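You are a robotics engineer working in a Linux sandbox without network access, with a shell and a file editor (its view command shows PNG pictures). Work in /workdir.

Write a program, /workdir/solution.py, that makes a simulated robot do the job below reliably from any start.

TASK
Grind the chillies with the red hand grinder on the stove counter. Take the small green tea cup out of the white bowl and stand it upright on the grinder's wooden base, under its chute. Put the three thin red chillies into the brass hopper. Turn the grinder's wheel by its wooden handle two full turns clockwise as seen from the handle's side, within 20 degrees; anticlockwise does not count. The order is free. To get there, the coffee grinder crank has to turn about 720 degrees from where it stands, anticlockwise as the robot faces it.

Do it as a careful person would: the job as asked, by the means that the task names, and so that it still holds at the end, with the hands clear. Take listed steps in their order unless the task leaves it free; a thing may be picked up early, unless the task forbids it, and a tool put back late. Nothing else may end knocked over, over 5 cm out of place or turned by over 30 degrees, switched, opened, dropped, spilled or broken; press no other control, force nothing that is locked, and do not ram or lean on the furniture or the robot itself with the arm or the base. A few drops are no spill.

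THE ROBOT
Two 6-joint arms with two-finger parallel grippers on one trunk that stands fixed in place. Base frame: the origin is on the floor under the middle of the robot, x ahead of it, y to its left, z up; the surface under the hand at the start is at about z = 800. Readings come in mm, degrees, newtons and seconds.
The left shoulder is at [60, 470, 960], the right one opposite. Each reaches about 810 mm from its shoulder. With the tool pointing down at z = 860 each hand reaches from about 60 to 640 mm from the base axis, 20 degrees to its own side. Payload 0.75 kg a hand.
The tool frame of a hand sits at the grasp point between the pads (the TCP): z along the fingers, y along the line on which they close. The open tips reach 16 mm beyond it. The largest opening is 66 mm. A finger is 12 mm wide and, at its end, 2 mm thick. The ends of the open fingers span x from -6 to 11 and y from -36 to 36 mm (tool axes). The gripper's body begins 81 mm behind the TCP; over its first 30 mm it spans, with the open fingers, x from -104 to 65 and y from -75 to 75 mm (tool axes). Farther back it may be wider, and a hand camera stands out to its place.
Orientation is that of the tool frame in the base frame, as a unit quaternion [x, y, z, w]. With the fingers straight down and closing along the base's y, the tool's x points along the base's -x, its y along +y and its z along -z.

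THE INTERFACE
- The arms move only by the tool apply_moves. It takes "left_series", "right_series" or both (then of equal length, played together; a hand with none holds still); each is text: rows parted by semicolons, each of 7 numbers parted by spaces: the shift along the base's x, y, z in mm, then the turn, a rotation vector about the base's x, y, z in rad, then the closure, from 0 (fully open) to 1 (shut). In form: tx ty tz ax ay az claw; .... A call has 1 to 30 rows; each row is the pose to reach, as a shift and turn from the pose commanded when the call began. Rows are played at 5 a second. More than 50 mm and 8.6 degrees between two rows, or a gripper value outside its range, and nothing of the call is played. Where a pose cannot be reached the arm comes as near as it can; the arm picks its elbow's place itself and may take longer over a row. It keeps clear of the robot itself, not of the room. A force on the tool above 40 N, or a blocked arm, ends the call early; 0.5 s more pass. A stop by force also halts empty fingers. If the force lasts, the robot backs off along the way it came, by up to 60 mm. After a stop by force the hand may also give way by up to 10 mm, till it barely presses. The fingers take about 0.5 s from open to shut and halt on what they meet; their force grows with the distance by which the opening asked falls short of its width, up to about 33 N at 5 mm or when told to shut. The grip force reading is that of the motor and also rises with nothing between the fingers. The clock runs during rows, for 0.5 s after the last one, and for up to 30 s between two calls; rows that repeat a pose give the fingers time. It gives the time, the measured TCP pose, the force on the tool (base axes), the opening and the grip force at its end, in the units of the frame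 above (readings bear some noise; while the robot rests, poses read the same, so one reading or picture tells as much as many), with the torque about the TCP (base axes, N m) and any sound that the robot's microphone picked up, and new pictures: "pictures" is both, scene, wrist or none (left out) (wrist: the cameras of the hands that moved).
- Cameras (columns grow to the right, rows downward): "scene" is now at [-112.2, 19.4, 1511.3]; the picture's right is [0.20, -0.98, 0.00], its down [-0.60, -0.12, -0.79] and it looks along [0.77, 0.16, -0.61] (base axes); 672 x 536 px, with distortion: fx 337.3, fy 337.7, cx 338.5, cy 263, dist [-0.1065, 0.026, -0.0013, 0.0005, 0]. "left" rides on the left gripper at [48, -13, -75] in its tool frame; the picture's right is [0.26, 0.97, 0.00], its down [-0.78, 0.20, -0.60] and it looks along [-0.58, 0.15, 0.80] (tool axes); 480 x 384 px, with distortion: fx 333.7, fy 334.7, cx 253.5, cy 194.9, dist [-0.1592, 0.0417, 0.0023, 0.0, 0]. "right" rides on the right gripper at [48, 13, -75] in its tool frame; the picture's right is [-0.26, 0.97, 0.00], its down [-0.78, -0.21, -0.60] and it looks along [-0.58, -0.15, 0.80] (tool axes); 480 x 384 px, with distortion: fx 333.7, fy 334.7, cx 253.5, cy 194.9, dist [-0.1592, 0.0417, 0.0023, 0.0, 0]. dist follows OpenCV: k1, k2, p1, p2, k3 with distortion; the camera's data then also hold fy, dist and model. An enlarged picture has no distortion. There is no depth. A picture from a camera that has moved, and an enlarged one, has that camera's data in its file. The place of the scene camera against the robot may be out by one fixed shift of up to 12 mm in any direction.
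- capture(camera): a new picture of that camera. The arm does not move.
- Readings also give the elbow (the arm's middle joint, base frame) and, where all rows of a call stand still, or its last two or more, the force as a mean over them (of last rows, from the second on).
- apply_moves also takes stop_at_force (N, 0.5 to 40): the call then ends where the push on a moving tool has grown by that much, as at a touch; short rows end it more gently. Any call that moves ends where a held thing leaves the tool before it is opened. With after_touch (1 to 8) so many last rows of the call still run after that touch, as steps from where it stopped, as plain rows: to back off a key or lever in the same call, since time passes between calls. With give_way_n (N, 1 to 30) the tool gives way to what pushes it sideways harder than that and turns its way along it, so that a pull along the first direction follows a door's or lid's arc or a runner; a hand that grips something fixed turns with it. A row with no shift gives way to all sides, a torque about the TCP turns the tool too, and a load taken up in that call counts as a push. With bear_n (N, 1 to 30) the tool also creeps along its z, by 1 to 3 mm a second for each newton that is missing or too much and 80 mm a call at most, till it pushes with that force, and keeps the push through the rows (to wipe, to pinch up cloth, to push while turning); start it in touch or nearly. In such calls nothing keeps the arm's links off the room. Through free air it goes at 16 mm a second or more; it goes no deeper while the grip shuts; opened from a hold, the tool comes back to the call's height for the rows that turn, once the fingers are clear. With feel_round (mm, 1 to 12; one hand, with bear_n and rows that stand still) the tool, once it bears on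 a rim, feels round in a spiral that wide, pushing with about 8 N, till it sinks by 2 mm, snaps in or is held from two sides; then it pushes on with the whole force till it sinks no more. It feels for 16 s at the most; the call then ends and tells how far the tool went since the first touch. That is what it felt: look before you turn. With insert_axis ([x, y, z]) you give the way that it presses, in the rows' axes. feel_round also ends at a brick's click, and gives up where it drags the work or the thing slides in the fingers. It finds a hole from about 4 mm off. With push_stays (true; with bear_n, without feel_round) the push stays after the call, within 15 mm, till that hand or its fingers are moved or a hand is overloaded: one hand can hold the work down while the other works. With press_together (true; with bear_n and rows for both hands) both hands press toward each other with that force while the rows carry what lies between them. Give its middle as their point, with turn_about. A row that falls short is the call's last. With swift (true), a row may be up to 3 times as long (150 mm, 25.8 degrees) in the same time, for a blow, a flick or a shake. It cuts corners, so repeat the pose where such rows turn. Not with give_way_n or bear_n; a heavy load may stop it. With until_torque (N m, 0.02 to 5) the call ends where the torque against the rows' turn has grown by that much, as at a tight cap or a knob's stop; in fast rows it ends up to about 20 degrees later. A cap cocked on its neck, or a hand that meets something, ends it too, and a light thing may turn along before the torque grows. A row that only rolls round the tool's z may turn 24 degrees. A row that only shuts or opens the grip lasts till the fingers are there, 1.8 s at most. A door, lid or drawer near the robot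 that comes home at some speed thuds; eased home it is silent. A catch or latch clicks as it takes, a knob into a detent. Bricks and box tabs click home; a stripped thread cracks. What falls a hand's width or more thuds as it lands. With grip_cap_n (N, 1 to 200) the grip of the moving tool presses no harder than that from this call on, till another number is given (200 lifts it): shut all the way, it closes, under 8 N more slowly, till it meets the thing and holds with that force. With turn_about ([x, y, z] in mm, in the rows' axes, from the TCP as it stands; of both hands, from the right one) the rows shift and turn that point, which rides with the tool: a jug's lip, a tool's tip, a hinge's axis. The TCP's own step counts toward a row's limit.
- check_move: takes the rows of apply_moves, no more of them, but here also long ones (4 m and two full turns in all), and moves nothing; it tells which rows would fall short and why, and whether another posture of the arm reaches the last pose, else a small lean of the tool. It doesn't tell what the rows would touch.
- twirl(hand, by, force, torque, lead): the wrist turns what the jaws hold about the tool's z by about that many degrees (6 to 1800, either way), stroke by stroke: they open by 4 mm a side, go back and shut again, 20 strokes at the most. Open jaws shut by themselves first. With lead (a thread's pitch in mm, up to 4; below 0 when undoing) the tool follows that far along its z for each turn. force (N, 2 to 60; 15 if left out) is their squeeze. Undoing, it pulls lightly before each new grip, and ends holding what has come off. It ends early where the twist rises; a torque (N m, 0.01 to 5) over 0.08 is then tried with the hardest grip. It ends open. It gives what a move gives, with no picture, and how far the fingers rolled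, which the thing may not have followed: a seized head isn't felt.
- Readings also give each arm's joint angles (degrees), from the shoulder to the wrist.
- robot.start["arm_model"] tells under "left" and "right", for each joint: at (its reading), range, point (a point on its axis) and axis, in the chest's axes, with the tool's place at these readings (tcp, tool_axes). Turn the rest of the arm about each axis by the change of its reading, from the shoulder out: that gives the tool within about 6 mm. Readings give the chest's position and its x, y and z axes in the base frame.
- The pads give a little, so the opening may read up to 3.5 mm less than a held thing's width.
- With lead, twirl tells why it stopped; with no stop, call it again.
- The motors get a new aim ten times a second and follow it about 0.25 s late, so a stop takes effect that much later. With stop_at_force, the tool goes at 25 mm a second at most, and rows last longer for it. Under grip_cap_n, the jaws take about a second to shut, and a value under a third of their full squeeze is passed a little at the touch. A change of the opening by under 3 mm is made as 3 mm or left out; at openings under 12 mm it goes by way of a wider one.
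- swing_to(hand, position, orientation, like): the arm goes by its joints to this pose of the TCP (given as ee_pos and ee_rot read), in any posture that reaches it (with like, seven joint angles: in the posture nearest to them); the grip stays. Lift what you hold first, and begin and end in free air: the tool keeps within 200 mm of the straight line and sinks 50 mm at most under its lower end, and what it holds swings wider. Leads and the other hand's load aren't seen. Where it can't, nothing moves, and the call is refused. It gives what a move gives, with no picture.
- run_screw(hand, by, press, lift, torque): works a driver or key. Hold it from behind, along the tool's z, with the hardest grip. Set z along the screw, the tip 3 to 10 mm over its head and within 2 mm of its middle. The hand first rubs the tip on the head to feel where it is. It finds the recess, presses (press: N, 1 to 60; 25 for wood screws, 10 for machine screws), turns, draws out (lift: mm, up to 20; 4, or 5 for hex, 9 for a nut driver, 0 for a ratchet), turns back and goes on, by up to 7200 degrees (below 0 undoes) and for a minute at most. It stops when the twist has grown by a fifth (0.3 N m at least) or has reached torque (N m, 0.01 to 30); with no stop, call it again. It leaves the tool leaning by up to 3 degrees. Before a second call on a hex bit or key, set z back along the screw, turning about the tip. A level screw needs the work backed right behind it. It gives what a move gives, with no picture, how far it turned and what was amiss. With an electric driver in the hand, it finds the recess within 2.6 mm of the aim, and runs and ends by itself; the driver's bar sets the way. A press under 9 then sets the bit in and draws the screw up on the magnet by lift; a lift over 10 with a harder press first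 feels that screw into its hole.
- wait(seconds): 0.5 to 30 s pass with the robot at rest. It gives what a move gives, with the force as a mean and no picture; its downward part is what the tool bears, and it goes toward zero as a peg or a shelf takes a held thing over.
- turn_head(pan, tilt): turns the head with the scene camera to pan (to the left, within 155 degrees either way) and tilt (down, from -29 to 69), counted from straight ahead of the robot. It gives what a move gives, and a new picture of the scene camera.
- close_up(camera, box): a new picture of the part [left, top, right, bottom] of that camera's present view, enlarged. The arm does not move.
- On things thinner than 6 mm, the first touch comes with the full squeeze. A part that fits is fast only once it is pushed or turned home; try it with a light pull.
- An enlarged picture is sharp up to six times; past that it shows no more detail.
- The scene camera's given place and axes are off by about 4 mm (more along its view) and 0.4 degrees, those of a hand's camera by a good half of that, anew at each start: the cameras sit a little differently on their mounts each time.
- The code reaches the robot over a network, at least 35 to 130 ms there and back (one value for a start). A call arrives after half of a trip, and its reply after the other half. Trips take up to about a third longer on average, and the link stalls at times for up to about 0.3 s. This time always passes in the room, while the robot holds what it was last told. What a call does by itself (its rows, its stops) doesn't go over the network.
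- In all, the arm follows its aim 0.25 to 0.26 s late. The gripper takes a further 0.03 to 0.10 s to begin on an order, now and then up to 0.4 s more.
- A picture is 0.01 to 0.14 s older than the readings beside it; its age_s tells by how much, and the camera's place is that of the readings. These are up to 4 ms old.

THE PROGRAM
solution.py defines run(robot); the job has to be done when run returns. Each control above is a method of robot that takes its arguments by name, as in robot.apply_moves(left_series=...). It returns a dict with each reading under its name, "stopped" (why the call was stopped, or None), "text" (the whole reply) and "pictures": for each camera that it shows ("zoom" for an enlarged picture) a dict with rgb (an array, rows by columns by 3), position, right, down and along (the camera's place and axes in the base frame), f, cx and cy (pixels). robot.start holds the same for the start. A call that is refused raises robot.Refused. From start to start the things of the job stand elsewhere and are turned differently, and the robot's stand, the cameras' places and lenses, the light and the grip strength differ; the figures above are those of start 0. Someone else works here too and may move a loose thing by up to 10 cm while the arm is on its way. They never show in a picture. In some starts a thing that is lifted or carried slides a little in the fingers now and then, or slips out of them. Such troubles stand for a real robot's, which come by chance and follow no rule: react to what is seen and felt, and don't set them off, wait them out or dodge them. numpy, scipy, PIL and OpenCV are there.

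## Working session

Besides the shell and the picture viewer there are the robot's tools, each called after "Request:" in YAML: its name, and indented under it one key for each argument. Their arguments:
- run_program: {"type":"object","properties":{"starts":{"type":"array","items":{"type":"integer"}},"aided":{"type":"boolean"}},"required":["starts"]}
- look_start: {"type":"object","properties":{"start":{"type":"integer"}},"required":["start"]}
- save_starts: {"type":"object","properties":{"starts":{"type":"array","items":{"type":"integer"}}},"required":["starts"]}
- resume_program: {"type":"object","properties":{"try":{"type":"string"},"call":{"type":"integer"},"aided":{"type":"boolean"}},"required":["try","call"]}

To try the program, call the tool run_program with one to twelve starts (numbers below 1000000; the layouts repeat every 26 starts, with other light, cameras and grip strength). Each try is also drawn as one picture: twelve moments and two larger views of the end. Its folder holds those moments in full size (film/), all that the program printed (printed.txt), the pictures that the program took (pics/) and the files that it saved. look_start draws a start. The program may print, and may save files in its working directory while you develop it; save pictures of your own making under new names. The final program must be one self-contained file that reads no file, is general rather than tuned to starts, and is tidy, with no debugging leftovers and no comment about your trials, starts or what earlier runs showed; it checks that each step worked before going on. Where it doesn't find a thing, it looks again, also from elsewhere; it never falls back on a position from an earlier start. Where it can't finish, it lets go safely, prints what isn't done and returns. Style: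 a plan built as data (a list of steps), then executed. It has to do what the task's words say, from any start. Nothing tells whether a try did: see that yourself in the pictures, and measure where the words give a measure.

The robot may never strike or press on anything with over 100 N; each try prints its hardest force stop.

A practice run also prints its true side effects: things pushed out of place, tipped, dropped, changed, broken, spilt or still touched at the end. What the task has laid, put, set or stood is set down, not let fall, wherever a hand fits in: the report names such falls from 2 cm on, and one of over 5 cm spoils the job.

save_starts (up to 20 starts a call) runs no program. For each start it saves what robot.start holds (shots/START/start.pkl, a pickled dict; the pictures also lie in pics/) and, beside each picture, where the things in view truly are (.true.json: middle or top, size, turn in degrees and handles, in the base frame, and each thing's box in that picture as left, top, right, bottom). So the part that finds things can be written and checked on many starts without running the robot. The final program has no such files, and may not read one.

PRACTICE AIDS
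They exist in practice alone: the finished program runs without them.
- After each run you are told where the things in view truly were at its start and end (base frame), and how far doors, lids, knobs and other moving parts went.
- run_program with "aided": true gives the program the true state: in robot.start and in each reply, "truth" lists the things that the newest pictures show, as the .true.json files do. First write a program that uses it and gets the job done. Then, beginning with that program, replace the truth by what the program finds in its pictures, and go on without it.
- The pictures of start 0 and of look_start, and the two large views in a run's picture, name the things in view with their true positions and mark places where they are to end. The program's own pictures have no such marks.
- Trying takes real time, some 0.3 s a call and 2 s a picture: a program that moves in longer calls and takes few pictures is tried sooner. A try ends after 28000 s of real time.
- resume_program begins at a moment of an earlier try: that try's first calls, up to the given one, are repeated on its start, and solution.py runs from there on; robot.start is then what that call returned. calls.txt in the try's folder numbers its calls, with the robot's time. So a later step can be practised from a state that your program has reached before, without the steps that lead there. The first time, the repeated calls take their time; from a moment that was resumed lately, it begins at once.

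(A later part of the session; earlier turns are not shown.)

View /workdir/m0.png

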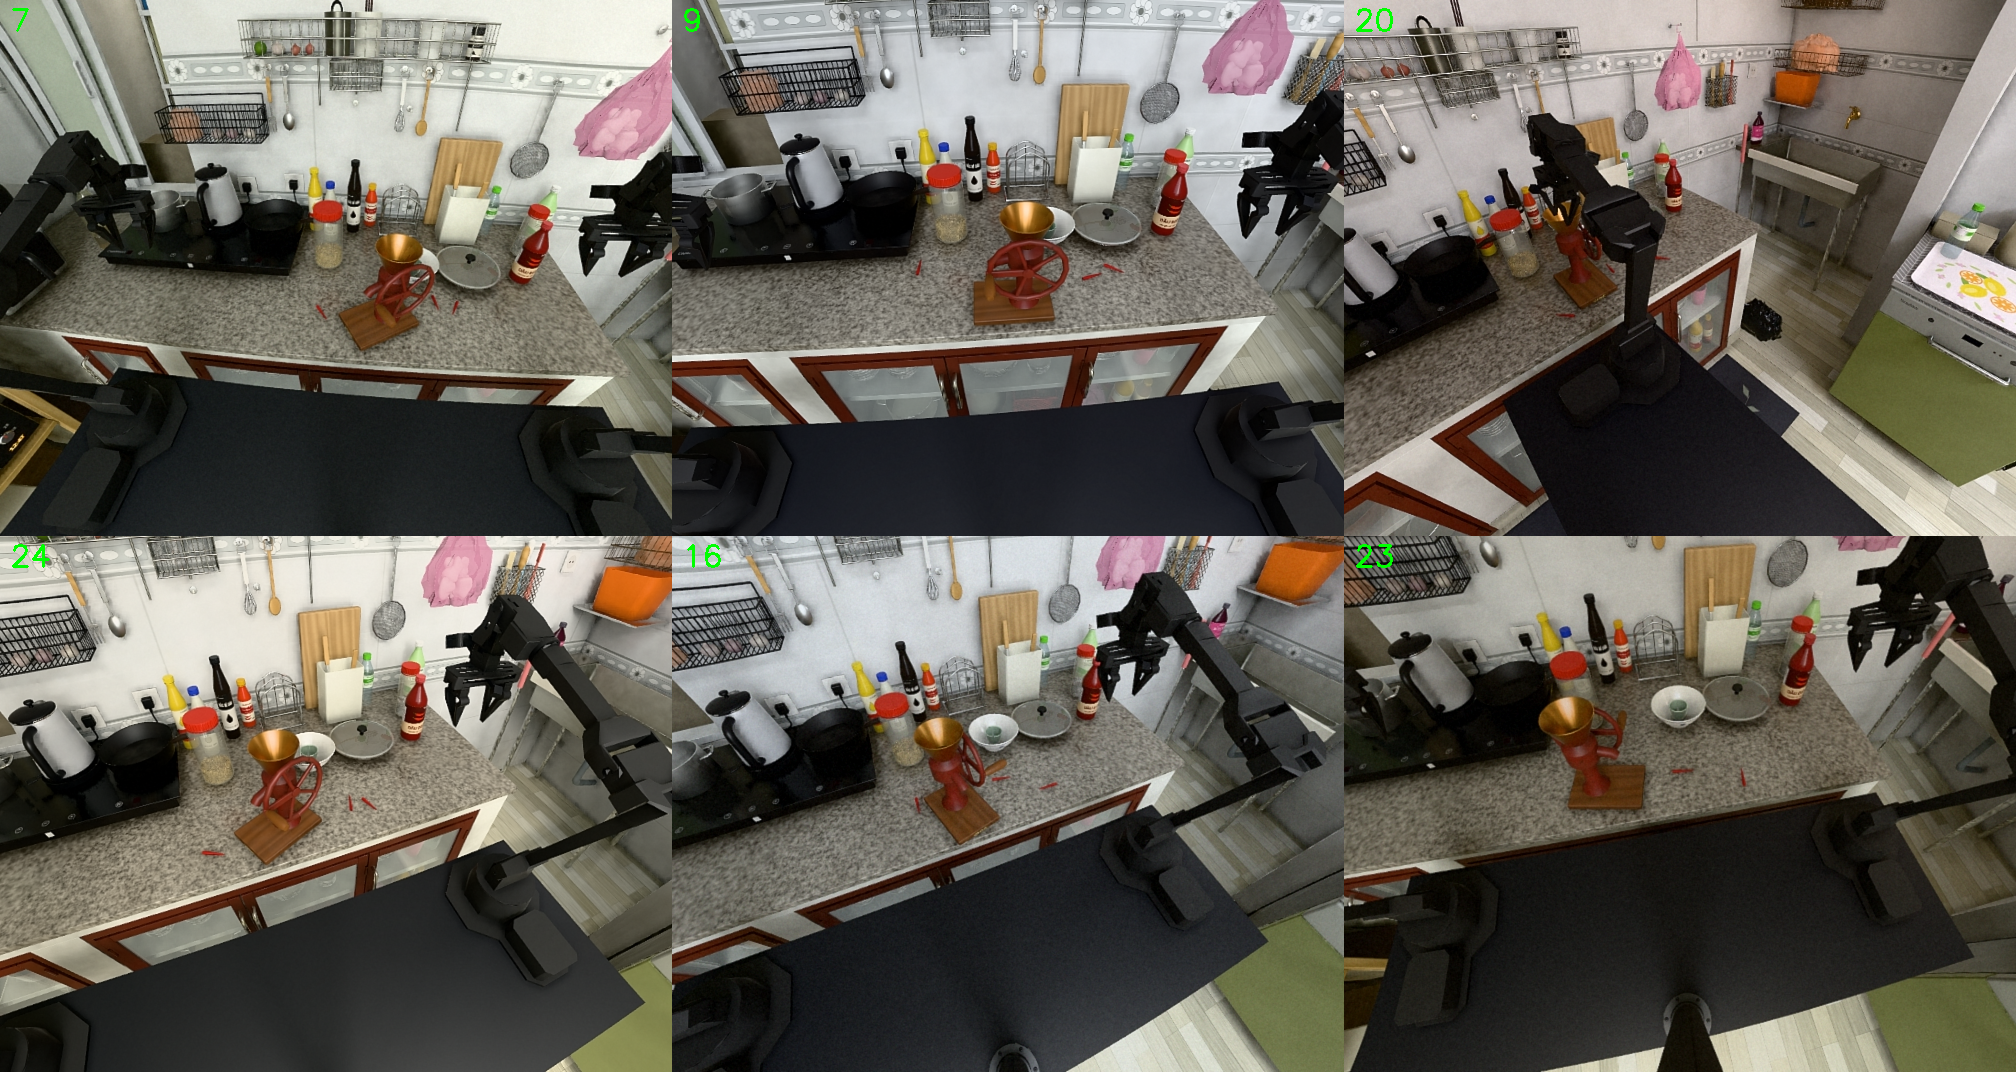

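```bash
cd /workdir; cat > solution.py <<'E'
import numpy as np, pickle
def run(robot):
    s=robot.start
    out=[]
    for t in s['truth']['things'] if isinstance(s['truth'],dict) and 'things' in s['truth'] else []:
        pass
    print(type(s['truth']), str(s['truth'])[:600])
    T=s['truth']
    if isinstance(T,dict): T=T.get('things',T.get('scene'))
    if isinstance(T,dict): T=T['things']
    P=s['pictures']['scene']
    def proj(p):
        d=np.array(p)-P['position']; z=d@P['along']
        return P['cx']+P['f']*(d@P['right'])/z, P['cy']+P['f']*(d@P['down'])/z
    for t in T:
        if t['name'] in('coffee grinder','tea cup'):
            u,v=proj(t['centre']); h=85 if t['name']!='tea cup' else 45
            r=robot.close_up(camera='scene',box=[int(u-h*1.25),int(v-h),int(u+h*1.25),int(v+h)])
            print({k:(v if k!='rgb' else v.shape) for k,v in r['pictures']['zoom'].items()})
            print(r['text'][:300])
            out.append(r['pictures']['zoom'])
    pickle.dump((out,T),open('zooms.pkl','wb'))
E
```

```text
(no output)
```

Request:
run_program:
  starts: [0,4,9]
  aided: true

```text
start 0: the program ran to its end; ended at 0 s after 2 calls; force stops 0; side effects: none; picture: runs/003_start0/film.png
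truly, at the start (base frame, mm): tea cup middle [635.0, -86.0, 837.0], turned -90.0 degrees; coffee grinder chute top [518.0, 111.0, 818.0], turned -2.0 degrees; chilli middle [376.0, -113.0, 805.0], turned -116.0 degrees; coffee grinder middle [520.0, 163.0, 936.0], turned -2.0 degrees; chilli middle [383.0, 240.0, 805.0], turned -110.0 degrees; chilli middle [376.0, -177.0, 805.0], turned -12.0 degrees; coffee grinder crank middle [580.0, 178.0, 962.0], turned to 0.1 degrees (shut 0.0, open 360.0); hob right zone button middle [600.0, 490.0, 860.0], slid to -0.0 (shut 0.0, open 2.0); annatto oil bottle middle [660.0, -485.0, 918.0], turned -90.0 degrees; hob plus button middle [600.0, 620.0, 860.0], slid to -0.0 (shut 0.0, open 2.0)
truly, at the end (base frame, mm): tea cup middle [635.0, -86.0, 837.0], turned -90.0 degrees; coffee grinder chute top [518.0, 111.0, 818.0], turned -2.0 degrees; chilli middle [376.0, -113.0, 805.0], turned -116.0 degrees; coffee grinder middle [520.0, 163.0, 936.0], turned -2.0 degrees; chilli middle [383.0, 240.0, 805.0], turned -110.0 degrees; chilli middle [376.0, -177.0, 805.0], turned -12.0 degrees; coffee grinder crank middle [580.0, 178.0, 962.0], turned to 0.1 degrees (shut 0.0, open 360.0); hob right zone button middle [600.0, 490.0, 860.0], slid to -0.0 (shut 0.0, open 2.0); annatto oil bottle middle [660.0, -485.0, 918.0], turned -90.0 degrees; hob plus button middle [600.0, 620.0, 860.0], slid to -0.0 (shut 0.0, open 2.0)
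truly, parts that move: coffee grinder crank turns from 0 (shut) to 360 (open) degrees: 0.1 at the start, 0.1 to 0.1 on the way, 0.1 at the end; hob right zone button slides from 0 (shut) to 2 (open) mm: -0 at the start, -0 to -0 on the way, -0 at the end; hob plus button slides from 0 (shut) to 2 (open) mm: -0 at the start, -0 to -0 on the way, -0 at the end
<class 'list'> [{'name': 'tea cup', 'centre': [635.0, -86.0, 837.0], 'size': [60.0, 60.0, 45.0], 'yaw': -90.0, 'tilt': 0, 'foot_top_z': [814.0, 859.0]}, {'name': 'coffee grinder chute', 'top': [518.0, 111.0, 818.0], 'size': [80.0, 80.0], 'yaw': -2.0}, {'name': 'chilli', 'centre': [376.0, -113.0, 805.0], 'size': [60.0, 10.0, 10.0], 'yaw': -116.0, 'tilt': 0, 'foot_top_z': [800.0, 810.0]}, {'name': 'coffee grinder', 'centre': [520.0, 163.0, 936.0], 'size': [140.0, 200.0, 271.0], 'yaw': -2.0, 'tilt': 0, 'foot_top_z': [800.0, 1071.0]}, {'name': 'chilli', 'centre': [383.0, 240.0, 805.0], 'size': [60.0, 10.0, 10.0]
{'position': array([-112.2,   19.4, 1511.3]), 'right': array([ 0.2006, -0.9797,  0.    ]), 'down': array([-0.6024, -0.1233, -0.7886]), 'along': array([ 0.7726,  0.1582, -0.6149]), 'f': 1944.0, 'cx': -175.8, 'cy': 79.2, 'age_s': 0.085, 'rgb': (538, 672, 3)}
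5.76 times; it has an f, cx and cy of its own
{'position': array([-112.2,   19.4, 1511.3]), 'right': array([ 0.2006, -0.9797,  0.    ]), 'down': array([-0.6024, -0.1233, -0.7886]), 'along': array([ 0.7726,  0.1582, -0.6149]), 'f': 1041.0, 'cx': 355.5, 'cy': 201.3, 'age_s': 0.078, 'rgb': (538, 672, 3)}
3.09 times; it has an f, cx and cy of its own

start 4: the program ran to its end; ended at 0 s after 2 calls; force stops 0; side effects: none; picture: runs/003_start4/film.png
truly, at the start (base frame, mm): tea cup middle [685.0, -136.0, 837.0], turned -90.0 degrees; coffee grinder chute top [468.0, 30.0, 818.0], turned -90.0 degrees; chilli middle [581.0, -315.0, 805.0], turned 109.0 degrees; coffee grinder middle [520.0, 30.0, 936.0], turned -90.0 degrees; chilli middle [557.0, 251.0, 805.0], turned 51.0 degrees; chilli middle [539.0, -199.0, 805.0], turned 66.0 degrees; coffee grinder crank middle [537.0, -29.0, 962.0], turned to 0.1 degrees (shut 0.0, open 360.0)
truly, at the end (base frame, mm): tea cup middle [685.0, -136.0, 837.0], turned -90.0 degrees; coffee grinder chute top [468.0, 30.0, 818.0], turned -90.0 degrees; chilli middle [581.0, -315.0, 805.0], turned 109.0 degrees; coffee grinder middle [520.0, 30.0, 936.0], turned -90.0 degrees; chilli middle [557.0, 251.0, 805.0], turned 51.0 degrees; chilli middle [539.0, -199.0, 805.0], turned 66.0 degrees; coffee grinder crank middle [537.0, -29.0, 962.0], turned to 0.1 degrees (shut 0.0, open 360.0)
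truly, parts that move: coffee grinder crank turns from 0 (shut) to 360 (open) degrees: 0.1 at the start, 0.1 to 0.1 on the way, 0.1 at the end
<class 'list'> [{'name': 'tea cup', 'centre': [685.0, -136.0, 837.0], 'size': [60.0, 60.0, 45.0], 'yaw': -90.0, 'tilt': 0, 'foot_top_z': [814.0, 859.0]}, {'name': 'coffee grinder chute', 'top': [468.0, 30.0, 818.0], 'size': [80.0, 80.0], 'yaw': -90.0}, {'name': 'chilli', 'centre': [581.0, -315.0, 805.0], 'size': [60.0, 10.0, 10.0], 'yaw': 109.0, 'tilt': 0, 'foot_top_z': [800.0, 810.0]}, {'name': 'coffee grinder', 'centre': [520.0, 30.0, 936.0], 'size': [140.0, 200.0, 271.0], 'yaw': -90.0, 'tilt': 0, 'foot_top_z': [800.0, 1071.0]}, {'name': 'chilli', 'centre': [557.0, 251.0, 805.0], 'size': [60.0, 10.0, 10.0]
{'position': array([-117.1,    5.4, 1498.6]), 'right': array([ 0.0604, -0.9982,  0.    ]), 'down': array([-0.714 , -0.0432, -0.6989]), 'along': array([ 0.6976,  0.0422, -0.7153]), 'f': 1813.9, 'cx': -2.8, 'cy': 458.3, 'age_s': 0.034, 'rgb': (538, 672, 3)}
5.83 times; it has an f, cx and cy of its own
{'position': array([-117.1,    5.4, 1498.6]), 'right': array([ 0.0604, -0.9982,  0.    ]), 'down': array([-0.714 , -0.0432, -0.6989]), 'along': array([ 0.6976,  0.0422, -0.7153]), 'f': 961.9, 'cx': 321.5, 'cy': 345.0, 'age_s': 0.024, 'rgb': (538, 672, 3)}
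3.09 times; it has an f, cx and cy of its own

start 9: the program ran to its end; ended at 0 s after 2 calls; force stops 0; side effects: none; picture: runs/003_start9/film.png
truly, at the start (base frame, mm): tea cup middle [735.0, -186.0, 837.0], turned -90.0 degrees; chilli middle [559.0, -291.0, 805.0], turned -75.0 degrees; coffee grinder middle [485.0, -59.0, 936.0], turned 180.0 degrees; chilli middle [638.0, 198.0, 805.0], turned -4.0 degrees; chilli middle [584.0, -362.0, 805.0], turned -129.0 degrees; coffee grinder crank middle [426.0, -76.0, 962.0], turned to 0.1 degrees (shut 0.0, open 360.0)
truly, at the end (base frame, mm): tea cup middle [735.0, -186.0, 837.0], turned -90.0 degrees; chilli middle [559.0, -291.0, 805.0], turned -75.0 degrees; coffee grinder middle [485.0, -59.0, 936.0], turned 180.0 degrees; chilli middle [638.0, 198.0, 805.0], turned -4.0 degrees; chilli middle [584.0, -362.0, 805.0], turned -129.0 degrees; coffee grinder crank middle [426.0, -76.0, 962.0], turned to 0.1 degrees (shut 0.0, open 360.0)
truly, parts that move: coffee grinder crank turns from 0 (shut) to 360 (open) degrees: 0.1 at the start, 0.1 to 0.1 on the way, 0.1 at the end
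<class 'list'> [{'name': 'tea cup', 'centre': [735.0, -186.0, 837.0], 'size': [60.0, 60.0, 45.0], 'yaw': -90.0, 'tilt': 0, 'foot_top_z': [814.0, 859.0]}, {'name': 'chilli', 'centre': [559.0, -291.0, 805.0], 'size': [60.0, 10.0, 10.0], 'yaw': -75.0, 'tilt': 0, 'foot_top_z': [800.0, 810.0]}, {'name': 'coffee grinder', 'centre': [485.0, -59.0, 936.0], 'size': [140.0, 200.0, 271.0], 'yaw': 180.0, 'tilt': 0, 'foot_top_z': [800.0, 1071.0]}, {'name': 'chilli', 'centre': [638.0, 198.0, 805.0], 'size': [60.0, 10.0, 10.0], 'yaw': -4.0, 'tilt': 0, 'foot_top_z': [800.0, 810.0]}, {'name': 'chilli', 'centre': [584.0, -362
{'position': array([-114.3,   -7.5, 1503.8]), 'right': array([-0.0806, -0.9967,  0.    ]), 'down': array([-0.6725,  0.0544, -0.7381]), 'along': array([ 0.7357, -0.0595, -0.6747]), 'f': 2060.2, 'cx': 127.3, 'cy': 441.2, 'age_s': 0.048, 'rgb': (538, 672, 3)}
5.89 times; it has an f, cx and cy of its own
{'position': array([-114.3,   -7.5, 1503.8]), 'right': array([-0.0806, -0.9967,  0.    ]), 'down': array([-0.6725,  0.0543, -0.7381]), 'along': array([ 0.7357, -0.0595, -0.6747]), 'f': 1084.8, 'cx': 332.9, 'cy': 252.5, 'age_s': 0.024, 'rgb': (538, 672, 3)}
3.10 times; it has an f, cx and cy of its own
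```

```bash
cd /workdir; ls -R runs/003_start0; cat > t2.py <<'E'
import pickle,numpy as np,cv2
ims=[];cu=[]
for s in [0,4,9]:
    o,T=pickle.load(open(f'runs/003_start{s}/zooms.pkl','rb'))
    ims.append(o[1]['rgb'][:,:,::-1]); cu.append(o[0]['rgb'][:,:,::-1])
cv2.imwrite(f'm0.png',np.vstack([np.hstack(ims),np.hstack(cu)]))
E
python3 t2.py
```

```text
runs/003_start0:
calls.txt
film
film.png
pics
printed.txt
solution.py
zooms.pkl

runs/003_start0/film:
00_0s.png
01_0s.png
02_0s.png
03_0s.png
04_0s.png
05_0s.png
06_0s.png
07_0s.png
08_0s.png
09_0s.png
10_0s.png
11_0s.png

runs/003_start0/pics:
000_left.json
000_left.png
000_right.json
000_right.png
000_scene.json
000_scene.png
001_zoom.json
001_zoom.png
002_zoom.json
002_zoom.png
```

View /workdir/m0.png

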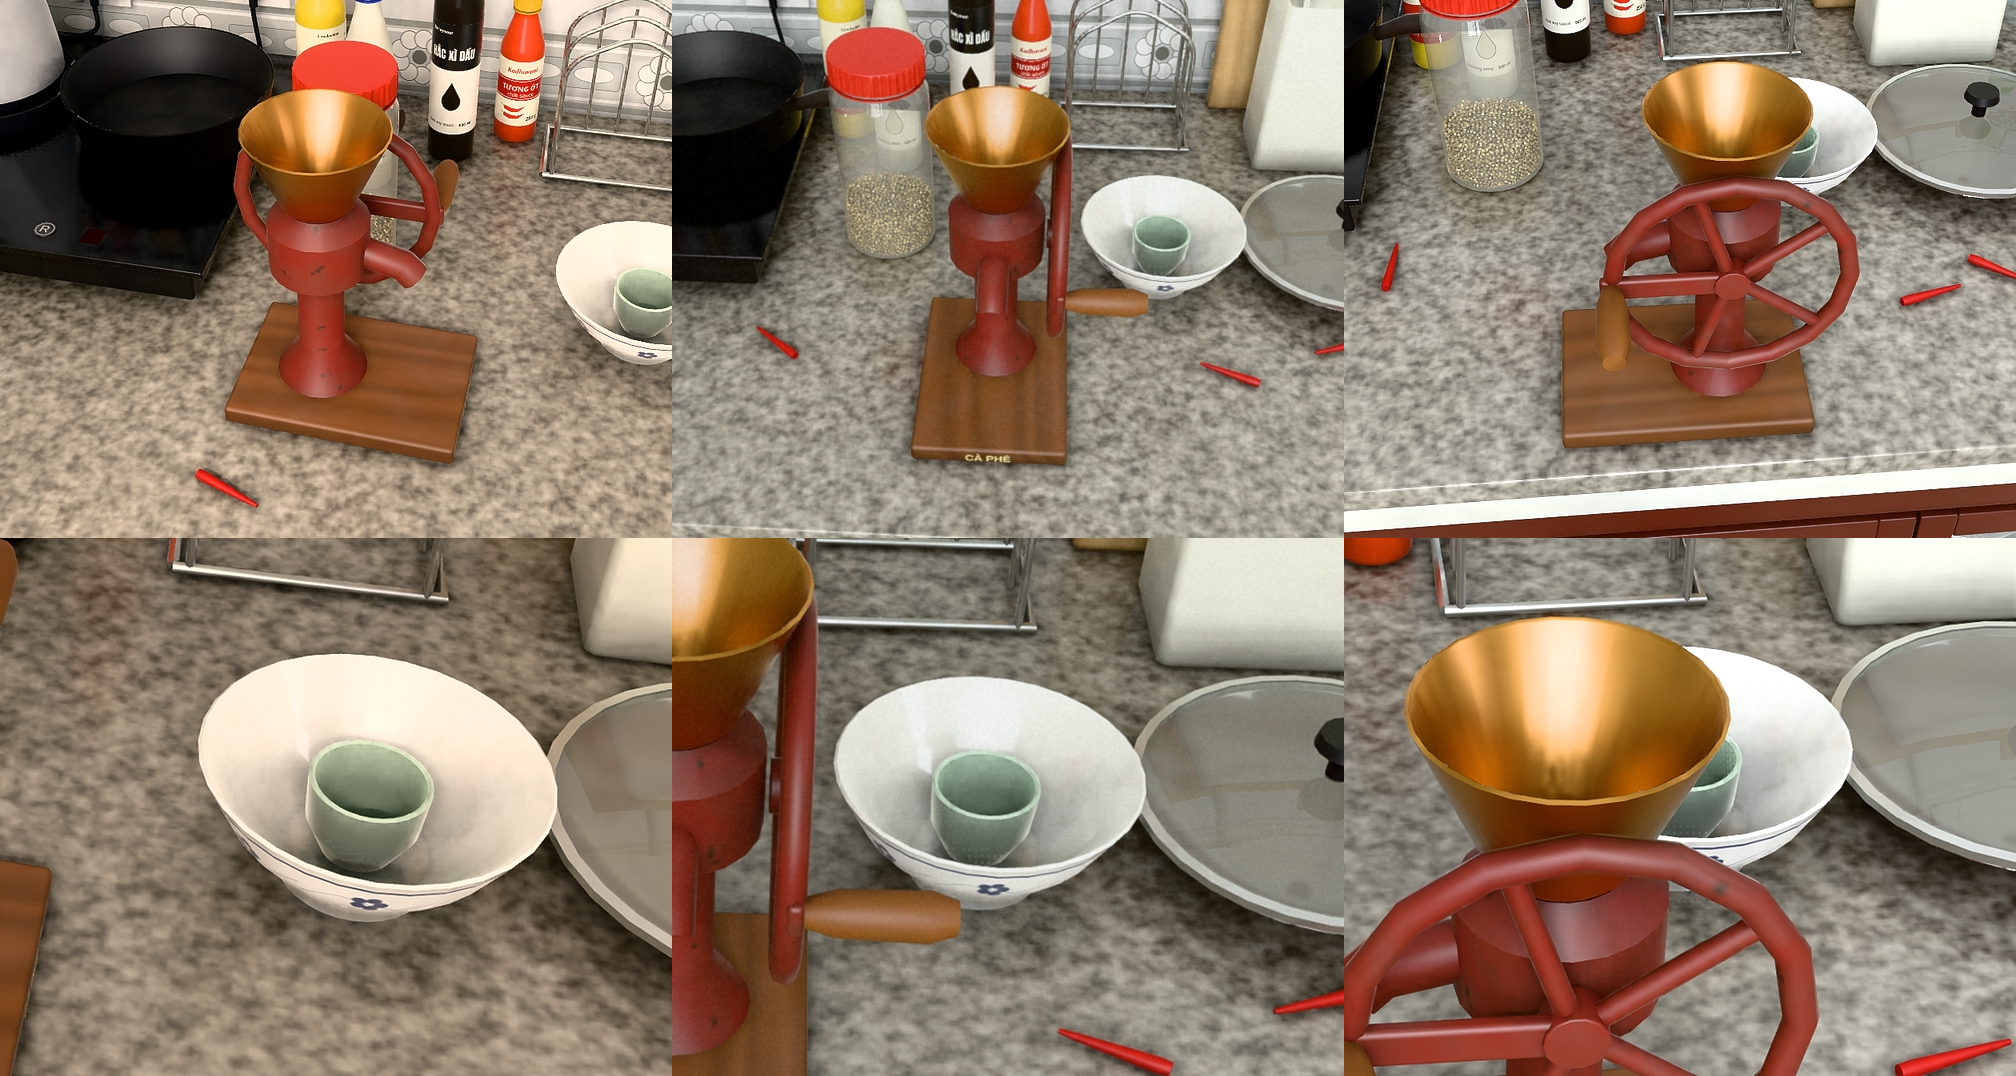

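```bash
cd /workdir; mkdir -p dev; cat > dev/kin.py <<'E'
import numpy as np, cv2, pickle
from scipy.spatial.transform import Rotation as Rot
SIGN={'left':-1.0,'right':1.0}
SHOULDER={'left':np.array([60.,470,960]),'right':np.array([60.,-470,960])}
LO=np.array([-175,-104,2,-175,-105,-175.]);HI=np.array([175,70,178,175,126,175.])
def rz(a):
    c,s=np.cos(np.radians(a)),np.sin(np.radians(a)); return np.array([[c,-s,0],[s,c,0],[0,0,1.]])
def ry(a):
    c,s=np.cos(np.radians(a)),np.sin(np.radians(a)); return np.array([[c,0,s],[0,1.,0],[-s,0,c]])
def fk(h,q):
    s=SIGN[h];R=rz(s*q[0])@ry(q[1]);e=SHOULDER[h]+R@[60,0,300];R=R@ry(q[2]);w=e+R@[0,0,300]
    R=R@rz(s*q[3])@ry(q[4])@rz(s*q[5]);return w+200*R[:,2],R,e,w
def ik(h,p,R):
    s=SIGN[h];w=p-200*R[:,2]-SHOULDER[h];a=np.degrees(np.arctan2(w[1],w[0]));r=np.hypot(w[0],w[1]);d=np.hypot(r,w[2])
    L1=np.hypot(60,300);off=np.degrees(np.arctan2(60,300))
    if d>L1+299.5 or d<30: return []
    b=np.degrees(np.arccos((d*d-L1*L1-9e4)/(600*L1)));g=np.degrees(np.arccos((d*d+L1*L1-9e4)/(2*d*L1)))
    q2=np.degrees(np.arctan2(r,w[2]))-g-off;q3=b+off
    M=(rz(a)@ry(q2+q3)).T@R;out=[]
    for k in(1,-1):
        q=np.array([s*a,q2,q3,s*np.degrees(np.arctan2(k*M[1,2],k*M[0,2])),k*np.degrees(np.arccos(np.clip(M[2,2],-1,1))),s*np.degrees(np.arctan2(k*M[2,1],-k*M[2,0]))])
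        if (q>LO).all() and (q<HI).all(): out.append(q)
    return out
def tool(head,tilt,roll=0):
    return rz(head)@ry(180-tilt)@rz(roll)
def q6(r,h):
    a=r[h+'_joint angles'];return np.array(a[:2]+a[3:])
def q7(q): return [float(x) for x in list(q[:2])+[0]+list(q[2:])]
def pose(r,h): return np.array(r[h+'_ee_pos']),Rot.from_quat(r[h+'_ee_rot']).as_matrix()
def camR(P): return np.array([P['right'],P['down'],P['along']])
def project(P,X):
    d=(np.atleast_2d(X)-P['position'])@camR(P).T;x=d[:,0]/d[:,2];y=d[:,1]/d[:,2]
    if 'dist' in P:
        k1,k2,p1,p2,k3=P['dist'];r=x*x+y*y;g=1+k1*r+k2*r*r+k3*r**3
        x,y=x*g+2*p1*x*y+p2*(r+2*x*x),y*g+p1*(r+2*y*y)+2*p2*x*y
    return np.c_[P['cx']+P['f']*x,P['cy']+P.get('fy',P['f'])*y]
E
cat > dev/explore1.py <<'E'
def run(robot):
    log=[]
    s=robot.start
    P=s['pictures']['scene']
    zs=[]
    for x in (380,600):
        for y in (-400,-130,140,410):
            u,v=project(P,[x,y,800.])[0]
            box=[int(max(0,u-80)),int(max(0,v-64)),int(min(672,u+80)),int(min(536,v+64))]
            zs.append(robot.close_up(camera='scene',box=box)['pictures']['zoom'])
    def go(h,p,head,tilt,roll,zoom=False):
        R=tool(head,tilt,roll);p=np.array(p,float);sol=ik(h,p,R)
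        if not sol: print('no ik',p,head,tilt);return
        cur=q6(log[-1]['r'] if log else s,h)
        q=min(sol,key=lambda q:abs(q-cur).sum())
        try: r=robot.swing_to(hand=h,position=p.tolist(),orientation=Rot.from_matrix(R).as_quat().tolist(),like=q7(q))
        except robot.Refused as e: print('refused',e);return
        r2=robot.wait(seconds=0.5)
        c=robot.capture(camera=h)['pictures'][h]
        z=None
        if zoom:
            u,v=project(P,p-70*R[:,2])[0]
            z=robot.close_up(camera='scene',box=[int(max(0,u-100)),int(max(0,v-80)),int(min(672,u+100)),int(min(536,v+80))])['pictures']['zoom']
        log.append(dict(h=h,p=p,R=R,q=q,r0=r,r=r2,pic=c,zoom=z))
    for a in [([400,-350,950],0,0,0),([400,-250,900],30,0,0),([400,-250,900],30,0,60,1),([400,-250,900],30,0,-60),([400,-250,900],30,30,0,1),([420,-250,900],70,30,0),([420,-250,900],70,60,0,1),([480,-250,900],-10,45,0),([500,-300,860],20,20,0),([550,-250,950],20,45,0),([660,-150,920],25,45,0),([400,-250,900],30,30,90,1),([400,-250,900],30,30,170,1),([400,-350,950],0,0,0)]:
        go('right',*a)
    for a in [([400,350,950],0,0,0),([400,250,900],-30,0,0),([400,250,900],-30,0,60),([400,250,900],-30,30,0,1),([420,250,900],-70,30,0),([420,200,900],-70,60,0),([400,350,950],0,0,0)]:
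        go('left',*a)
    pickle.dump(dict(start=s,zs=zs,log=log),open('data.pkl','wb'))
E
cat dev/kin.py dev/explore1.py > solution.py
```

```text
(no output)
```

Request:
run_program:
  starts: [4,10]
  aided: true

```text
start 4: the program ran to its end; ended at 68 s after 77 calls; force stops 0; side effects: stove bowl was pushed out of place; picture: runs/004_start4/film.png
truly, at the start (base frame, mm): tea cup middle [685.0, -136.0, 837.0], turned -90.0 degrees; coffee grinder chute top [468.0, 30.0, 818.0], turned -90.0 degrees; chilli middle [581.0, -315.0, 805.0], turned 109.0 degrees; coffee grinder middle [520.0, 30.0, 936.0], turned -90.0 degrees; chilli middle [557.0, 251.0, 805.0], turned 51.0 degrees; chilli middle [539.0, -199.0, 805.0], turned 66.0 degrees; coffee grinder crank middle [537.0, -29.0, 962.0], turned to 0.1 degrees (shut 0.0, open 360.0)
truly, at the end (base frame, mm): tea cup middle [444.0, -259.0, 837.0], turned -177.0 degrees; coffee grinder chute top [468.0, 30.0, 818.0], turned -90.0 degrees; chilli middle [581.0, -315.0, 805.0], turned 109.0 degrees; coffee grinder middle [520.0, 30.0, 936.0], turned -90.0 degrees; chilli middle [557.0, 251.0, 805.0], turned 51.0 degrees; chilli middle [478.0, -182.0, 803.0], turned 30.0 degrees; coffee grinder crank middle [537.0, -29.0, 962.0], turned to 0.1 degrees (shut 0.0, open 360.0); serving bowl middle [444.0, -257.0, 836.0], turned -176.0 degrees; hob right zone button middle [650.0, 440.0, 860.0], slid to -0.0 (shut 0.0, open 2.0); pan lid middle [715.0, -337.0, 856.0], turned -90.0 degrees; brown plate middle [715.0, -336.0, 817.0], turned -90.0 degrees; hob plus button middle [650.0, 570.0, 860.0], slid to -0.0 (shut 0.0, open 2.0); annatto oil bottle middle [710.0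, -535.0, 918.0], turned -90.0 degrees; hob power button middle [650.0, 640.0, 860.0], slid to -0.0 (shut 0.0, open 2.0); stock powder jar middle [740.0, 158.0, 912.0], turned -90.0 degrees; stock powder jar lid middle [740.0, 158.0, 1015.0], turned -90.0 degrees
truly, parts that move: coffee grinder crank turns from 0 (shut) to 360 (open) degrees: 0.1 at the start, 0.1 to 0.1 on the way, 0.1 at the end; hob right zone button slides from 0 (shut) to 2 (open) mm: -0 at the start, -0 to -0 on the way, -0 at the end; hob plus button slides from 0 (shut) to 2 (open) mm: -0 at the start, -0 to -0 on the way, -0 at the end; hob power button slides from 0 (shut) to 2 (open) mm: -0 at the start, -0 to -0 on the way, -0 at the end

start 10: the program ran to its end; ended at 69 s after 77 calls; force stops 0; side effects: stove bowl was pushed out of place; picture: runs/004_start10/film.png
truly, at the start (base frame, mm): tea cup middle [685.0, -136.0, 837.0], turned -90.0 degrees; coffee grinder chute top [468.0, 30.0, 818.0], turned -90.0 degrees; chilli middle [541.0, -311.0, 805.0], turned 178.0 degrees; coffee grinder middle [520.0, 30.0, 936.0], turned -90.0 degrees; chilli middle [512.0, 208.0, 805.0], turned -141.0 degrees; chilli middle [483.0, -69.0, 805.0], turned -159.0 degrees; coffee grinder crank middle [537.0, -29.0, 962.0], turned to 0.1 degrees (shut 0.0, open 360.0)
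truly, at the end (base frame, mm): tea cup middle [450.0, -253.0, 837.0], turned -169.0 degrees; coffee grinder chute top [468.0, 30.0, 818.0], turned -90.0 degrees; chilli middle [541.0, -311.0, 805.0], turned 178.0 degrees; coffee grinder middle [520.0, 30.0, 936.0], turned -90.0 degrees; chilli middle [512.0, 208.0, 805.0], turned -141.0 degrees; chilli middle [483.0, -69.0, 805.0], turned -159.0 degrees; coffee grinder crank middle [537.0, -29.0, 962.0], turned to 0.1 degrees (shut 0.0, open 360.0); serving bowl middle [449.0, -251.0, 836.0], turned -167.0 degrees; hob right zone button middle [650.0, 440.0, 860.0], slid to -0.0 (shut 0.0, open 2.0); pan lid middle [715.0, -337.0, 856.0], turned -90.0 degrees; hob plus button middle [650.0, 570.0, 860.0], slid to -0.0 (shut 0.0, open 2.0); brown plate middle [715.0, -336.0, 817.0], turned -90.0 degrees; annatto oil bottle middle [710.0, -535.0, 918.0], turned -90.0 degrees; hob power button middle [650.0, 640.0, 860.0], slid to -0.0 (shut 0.0, open 2.0); stock powder jar middle [740.0, 158.0, 912.0], turned -90.0 degrees; stock powder jar lid middle [740.0, 158.0, 1015.0], turned -90.0 degrees
truly, parts that move: coffee grinder crank turns from 0 (shut) to 360 (open) degrees: 0.1 at the start, 0.1 to 0.1 on the way, 0.1 at the end; hob right zone button slides from 0 (shut) to 2 (open) mm: -0 at the start, -0 to -0 on the way, -0 at the end; hob plus button slides from 0 (shut) to 2 (open) mm: -0 at the start, -0 to -0 on the way, -0 at the end; hob power button slides from 0 (shut) to 2 (open) mm: -0 at the start, -0 to -0 on the way, -0 at the end
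```

```bash
cd /workdir; cat > t2.py <<'E'
import sys; sys.path.insert(0,'dev')
from kin import *
D=pickle.load(open('runs/004_start4/data.pkl','rb'))
np.set_printoptions(precision=1,suppress=True,linewidth=200)
ims=[];hs=[]
for i,l in enumerate(D['log']):
    h=l['h'];p,R=pose(l['r'],h);q=q6(l['r'],h);pf,Rf,_,_=fk(h,q)
    print(i,h[0],'err',p-l['p'],np.degrees(Rot.from_matrix(R@l['R'].T).as_rotvec()),'q-qc',q-l['q'],'fk',pf-p,'F',np.array(l['r'][h+'_force']),l['r0']['stopped'],l['r']['t'])
    if l['zoom'] is not None: ims.append(cv2.resize(l['zoom']['rgb'],(672,536))[:,:,::-1])
    im=l['pic']['rgb'][:,:,::-1].copy();cv2.putText(im,str(i),(10,30),0,1,(0,255,0),2);hs.append(im)
cv2.imwrite('m0.png',np.vstack([np.hstack(ims[:3]),np.hstack(ims[3:6])]))
hs=[hs[i] for i in (1,4,5,6,9,10,17,19)]
cv2.imwrite('m1.png',np.vstack([np.hstack(hs[:4]),np.hstack(hs[4:8])]))
print(D['log'][1]['r0']['text'])
E
python3 t2.py
```

```text
0 r err [-0.3 -1.3  0.1] [-0.1  0.2 -0. ] q-qc [-0.1  0.1 -0.2  0.   0.3 -0.2] fk [0.6 0.5 0.1] F [ 1.8 -1.4  6.3] None 3.3
1 r err [-3.3 -3.2 -4.1] [-0.5  0.7 -0.3] q-qc [-0.1  0.2  0.6 -0.1  0.1  0.2] fk [ 0.5  0.1 -0.2] F [-8.4 -6.1  1.3] None 5.5
2 r err [-2.5 -1.9 -5. ] [-0.4  0.6  0.2] q-qc [-0.   0.4  0.5 -0.1 -0.1 -0.2] fk [ 0.2  0.  -0.2] F [-4.  -2.6  1.1] None 8.2
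3 r err [-2.2 -1.7 -4.5] [-0.4  0.7 -0.2] q-qc [-0.   0.4  0.3  0.   0.1  0.1] fk [0.1 0.3 0.2] F [-9.5 -6.8 -0.9] None 11.7
4 r err [ -1.6  -2.6 -13.6] [-1.2  1.7 -0.2] q-qc [-0.1  2.  -0.1 -0.5  0.2  0.4] fk [0.5 0.6 0. ] F [11.8  6.6 -3.9] None 14.5
5 r err [-4.3 -1.6 -5.2] [-0.6  0.5  0.2] q-qc [ 0.3  0.2  0.7 -0.5 -0.3  0.2] fk [ 0.2  0.5 -0.5] F [-11.1  -3.7  -0.1] None 17.6
6 r err [-0.7  0.2 -1.5] [-0.4  0.1  0. ] q-qc [ 0.2  0.2 -0.1 -0.2 -0.4  0.2] fk [ 0.4  0.3 -0.7] F [2.5 1.1 5.7] None 20.6
7 r err [-2.6 -3.2 -5.8] [-0.5  0.7  0.2] q-qc [-0.3  0.3  0.7 -0.3  0.5 -0. ] fk [ 0.7  0.1 -0.3] F [-9.1 -9.9  1.5] None 24.3
8 r err [-4.3 -0.7 -5.2] [-0.1  0.8  0.1] q-qc [-0.   0.4  0.5  0.7  0.1 -0.8] fk [ 0.3  0.5 -0.4] F [-13.6  -4.5   1.3] None 28.5
9 r err [ -3.7  -3.2 -26.3] [-1.4  2.9 -0.2] q-qc [-0.1  2.4  0.4  0.2  0.5 -0.1] fk [ 0.3  0.6 -0.1] F [ 6.5  1.6 -6.3] None 30.7
10 r err [ -1.8  -3.1 -10.5] [-0.8  1.1 -0.4] q-qc [-0.1  0.7  0.3 -0.7  0.4  0.7] fk [ 0.5 -0.2 -0.9] F [-20.4 -12.6  -0.6] None 33.5
11 r err [ -0.7  -2.3 -11.8] [-1.   1.3  0. ] q-qc [-0.3  1.9 -0.2  0.3  0.1 -0.5] fk [ 0.6  0.6 -0.4] F [14.3  8.  -4. ] None 36.7
12 r err [ -3.   -2.1 -13.1] [-0.9  1.4 -0.1] q-qc [-0.1  1.7  0.3 -0.1  0.3  0. ] fk [1.  0.3 0.2] F [ 3.4  2.6 -7.7] None 42.2
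13 r err [-3.6  0.  -4.4] [0.1 0.6 0.2] q-qc [-0.   0.1  0.8  0.3 -0.3 -0.3] fk [ 0.3 -0.4 -0.3] F [-12.3  -3.5  -3.5] None 47.6
14 l err [-0.2  1.   0.2] [ 0.1  0.2 -0.1] q-qc [-0.1  0.1 -0.2 -0.1  0.3 -0.2] fk [ 0.6  0.1 -0. ] F [2.7 0.3 7.2] None 50.3
15 l err [-3.6  3.8 -5. ] [0.6 0.8 0.3] q-qc [-0.2  0.2  0.8  0.  -0.   0.1] fk [ 0.3  0.  -0.2] F [-11.2   7.7   0.4] None 52.5
16 l err [-2.6  2.3 -4.4] [0.5 0.6 0.2] q-qc [-0.   0.4  0.4 -0.1  0.1  0.2] fk [ 0.2 -0.3 -0.4] F [-11.4   7.5  -1.5] None 55.2
17 l err [ -2.2   1.4 -12.8] [1.2 1.8 0.1] q-qc [ 0.1  2.  -0.3 -0.4  0.5  0.5] fk [ 0.6 -0.8 -0.1] F [11.7 -9.  -3.1] None 58.0
18 l err [-4.   1.4 -4.9] [ 0.3  0.7 -0.1] q-qc [ 0.1  0.2  0.6 -0.   0.  -0.2] fk [ 0.2 -0.3  0.1] F [-12.6   4.2   0.4] None 61.0
19 l err [ 0.2 -0.2 -1.8] [ 0.3  0.2 -0.1] q-qc [ 0.2  0.3 -0.3 -0.5 -0.4  0.4] fk [ 0.  -0.4 -0.5] F [ 1.2 -2.1  6.5] None 64.2
20 l err [ -3.2   0.6 -15.3] [ 0.8  2.2 -0.3] q-qc [ 0.1  2.   0.6 -0.1 -0.2 -0.2] fk [ 0.2  0.4 -0.3] F [ 1.4 -0.3 -7.6] None 68.1
t: 4.4
left_ee_pos: [300.3, 470.7, 1157.8]
left_ee_rot: [0.001, 1.0, 0.0, -0.004]
left_force: [0.2, -1.4, 0.1]
left_wrist_torque: [-0.05, -0.19, 0.0]
left_width: 65.9
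left_finger_force: 0.1
left_joint angles: [-0.1, -19.2, 0.0, 90.8, 0.0, 108.9, -0.2]
left_elbow: [16.9, 470.0, 1263.0]
right_ee_pos: [396.4, -255.4, 895.7]
right_ee_rot: [-0.255, 0.967, -0.004, -0.011]
right_force: [-12.7, -8.1, -0.4]
right_wrist_torque: [-0.23, 0.26, 0.0]
right_width: 65.9
right_finger_force: 0.2
right_joint angles: [32.6, 15.4, 0.0, 101.9, -0.1, 63.9, 3.1]
right_elbow: [176.1, -396.0, 1233.1]
chest position: [-0.0, 0.1, 960.0]
chest axes: [[1.0, 0.0, 0.0], [0.0, 1.0, 0.0], [0.0, 0.0, 1.0]]
head pan, tilt: [3.5, 45.7]
```

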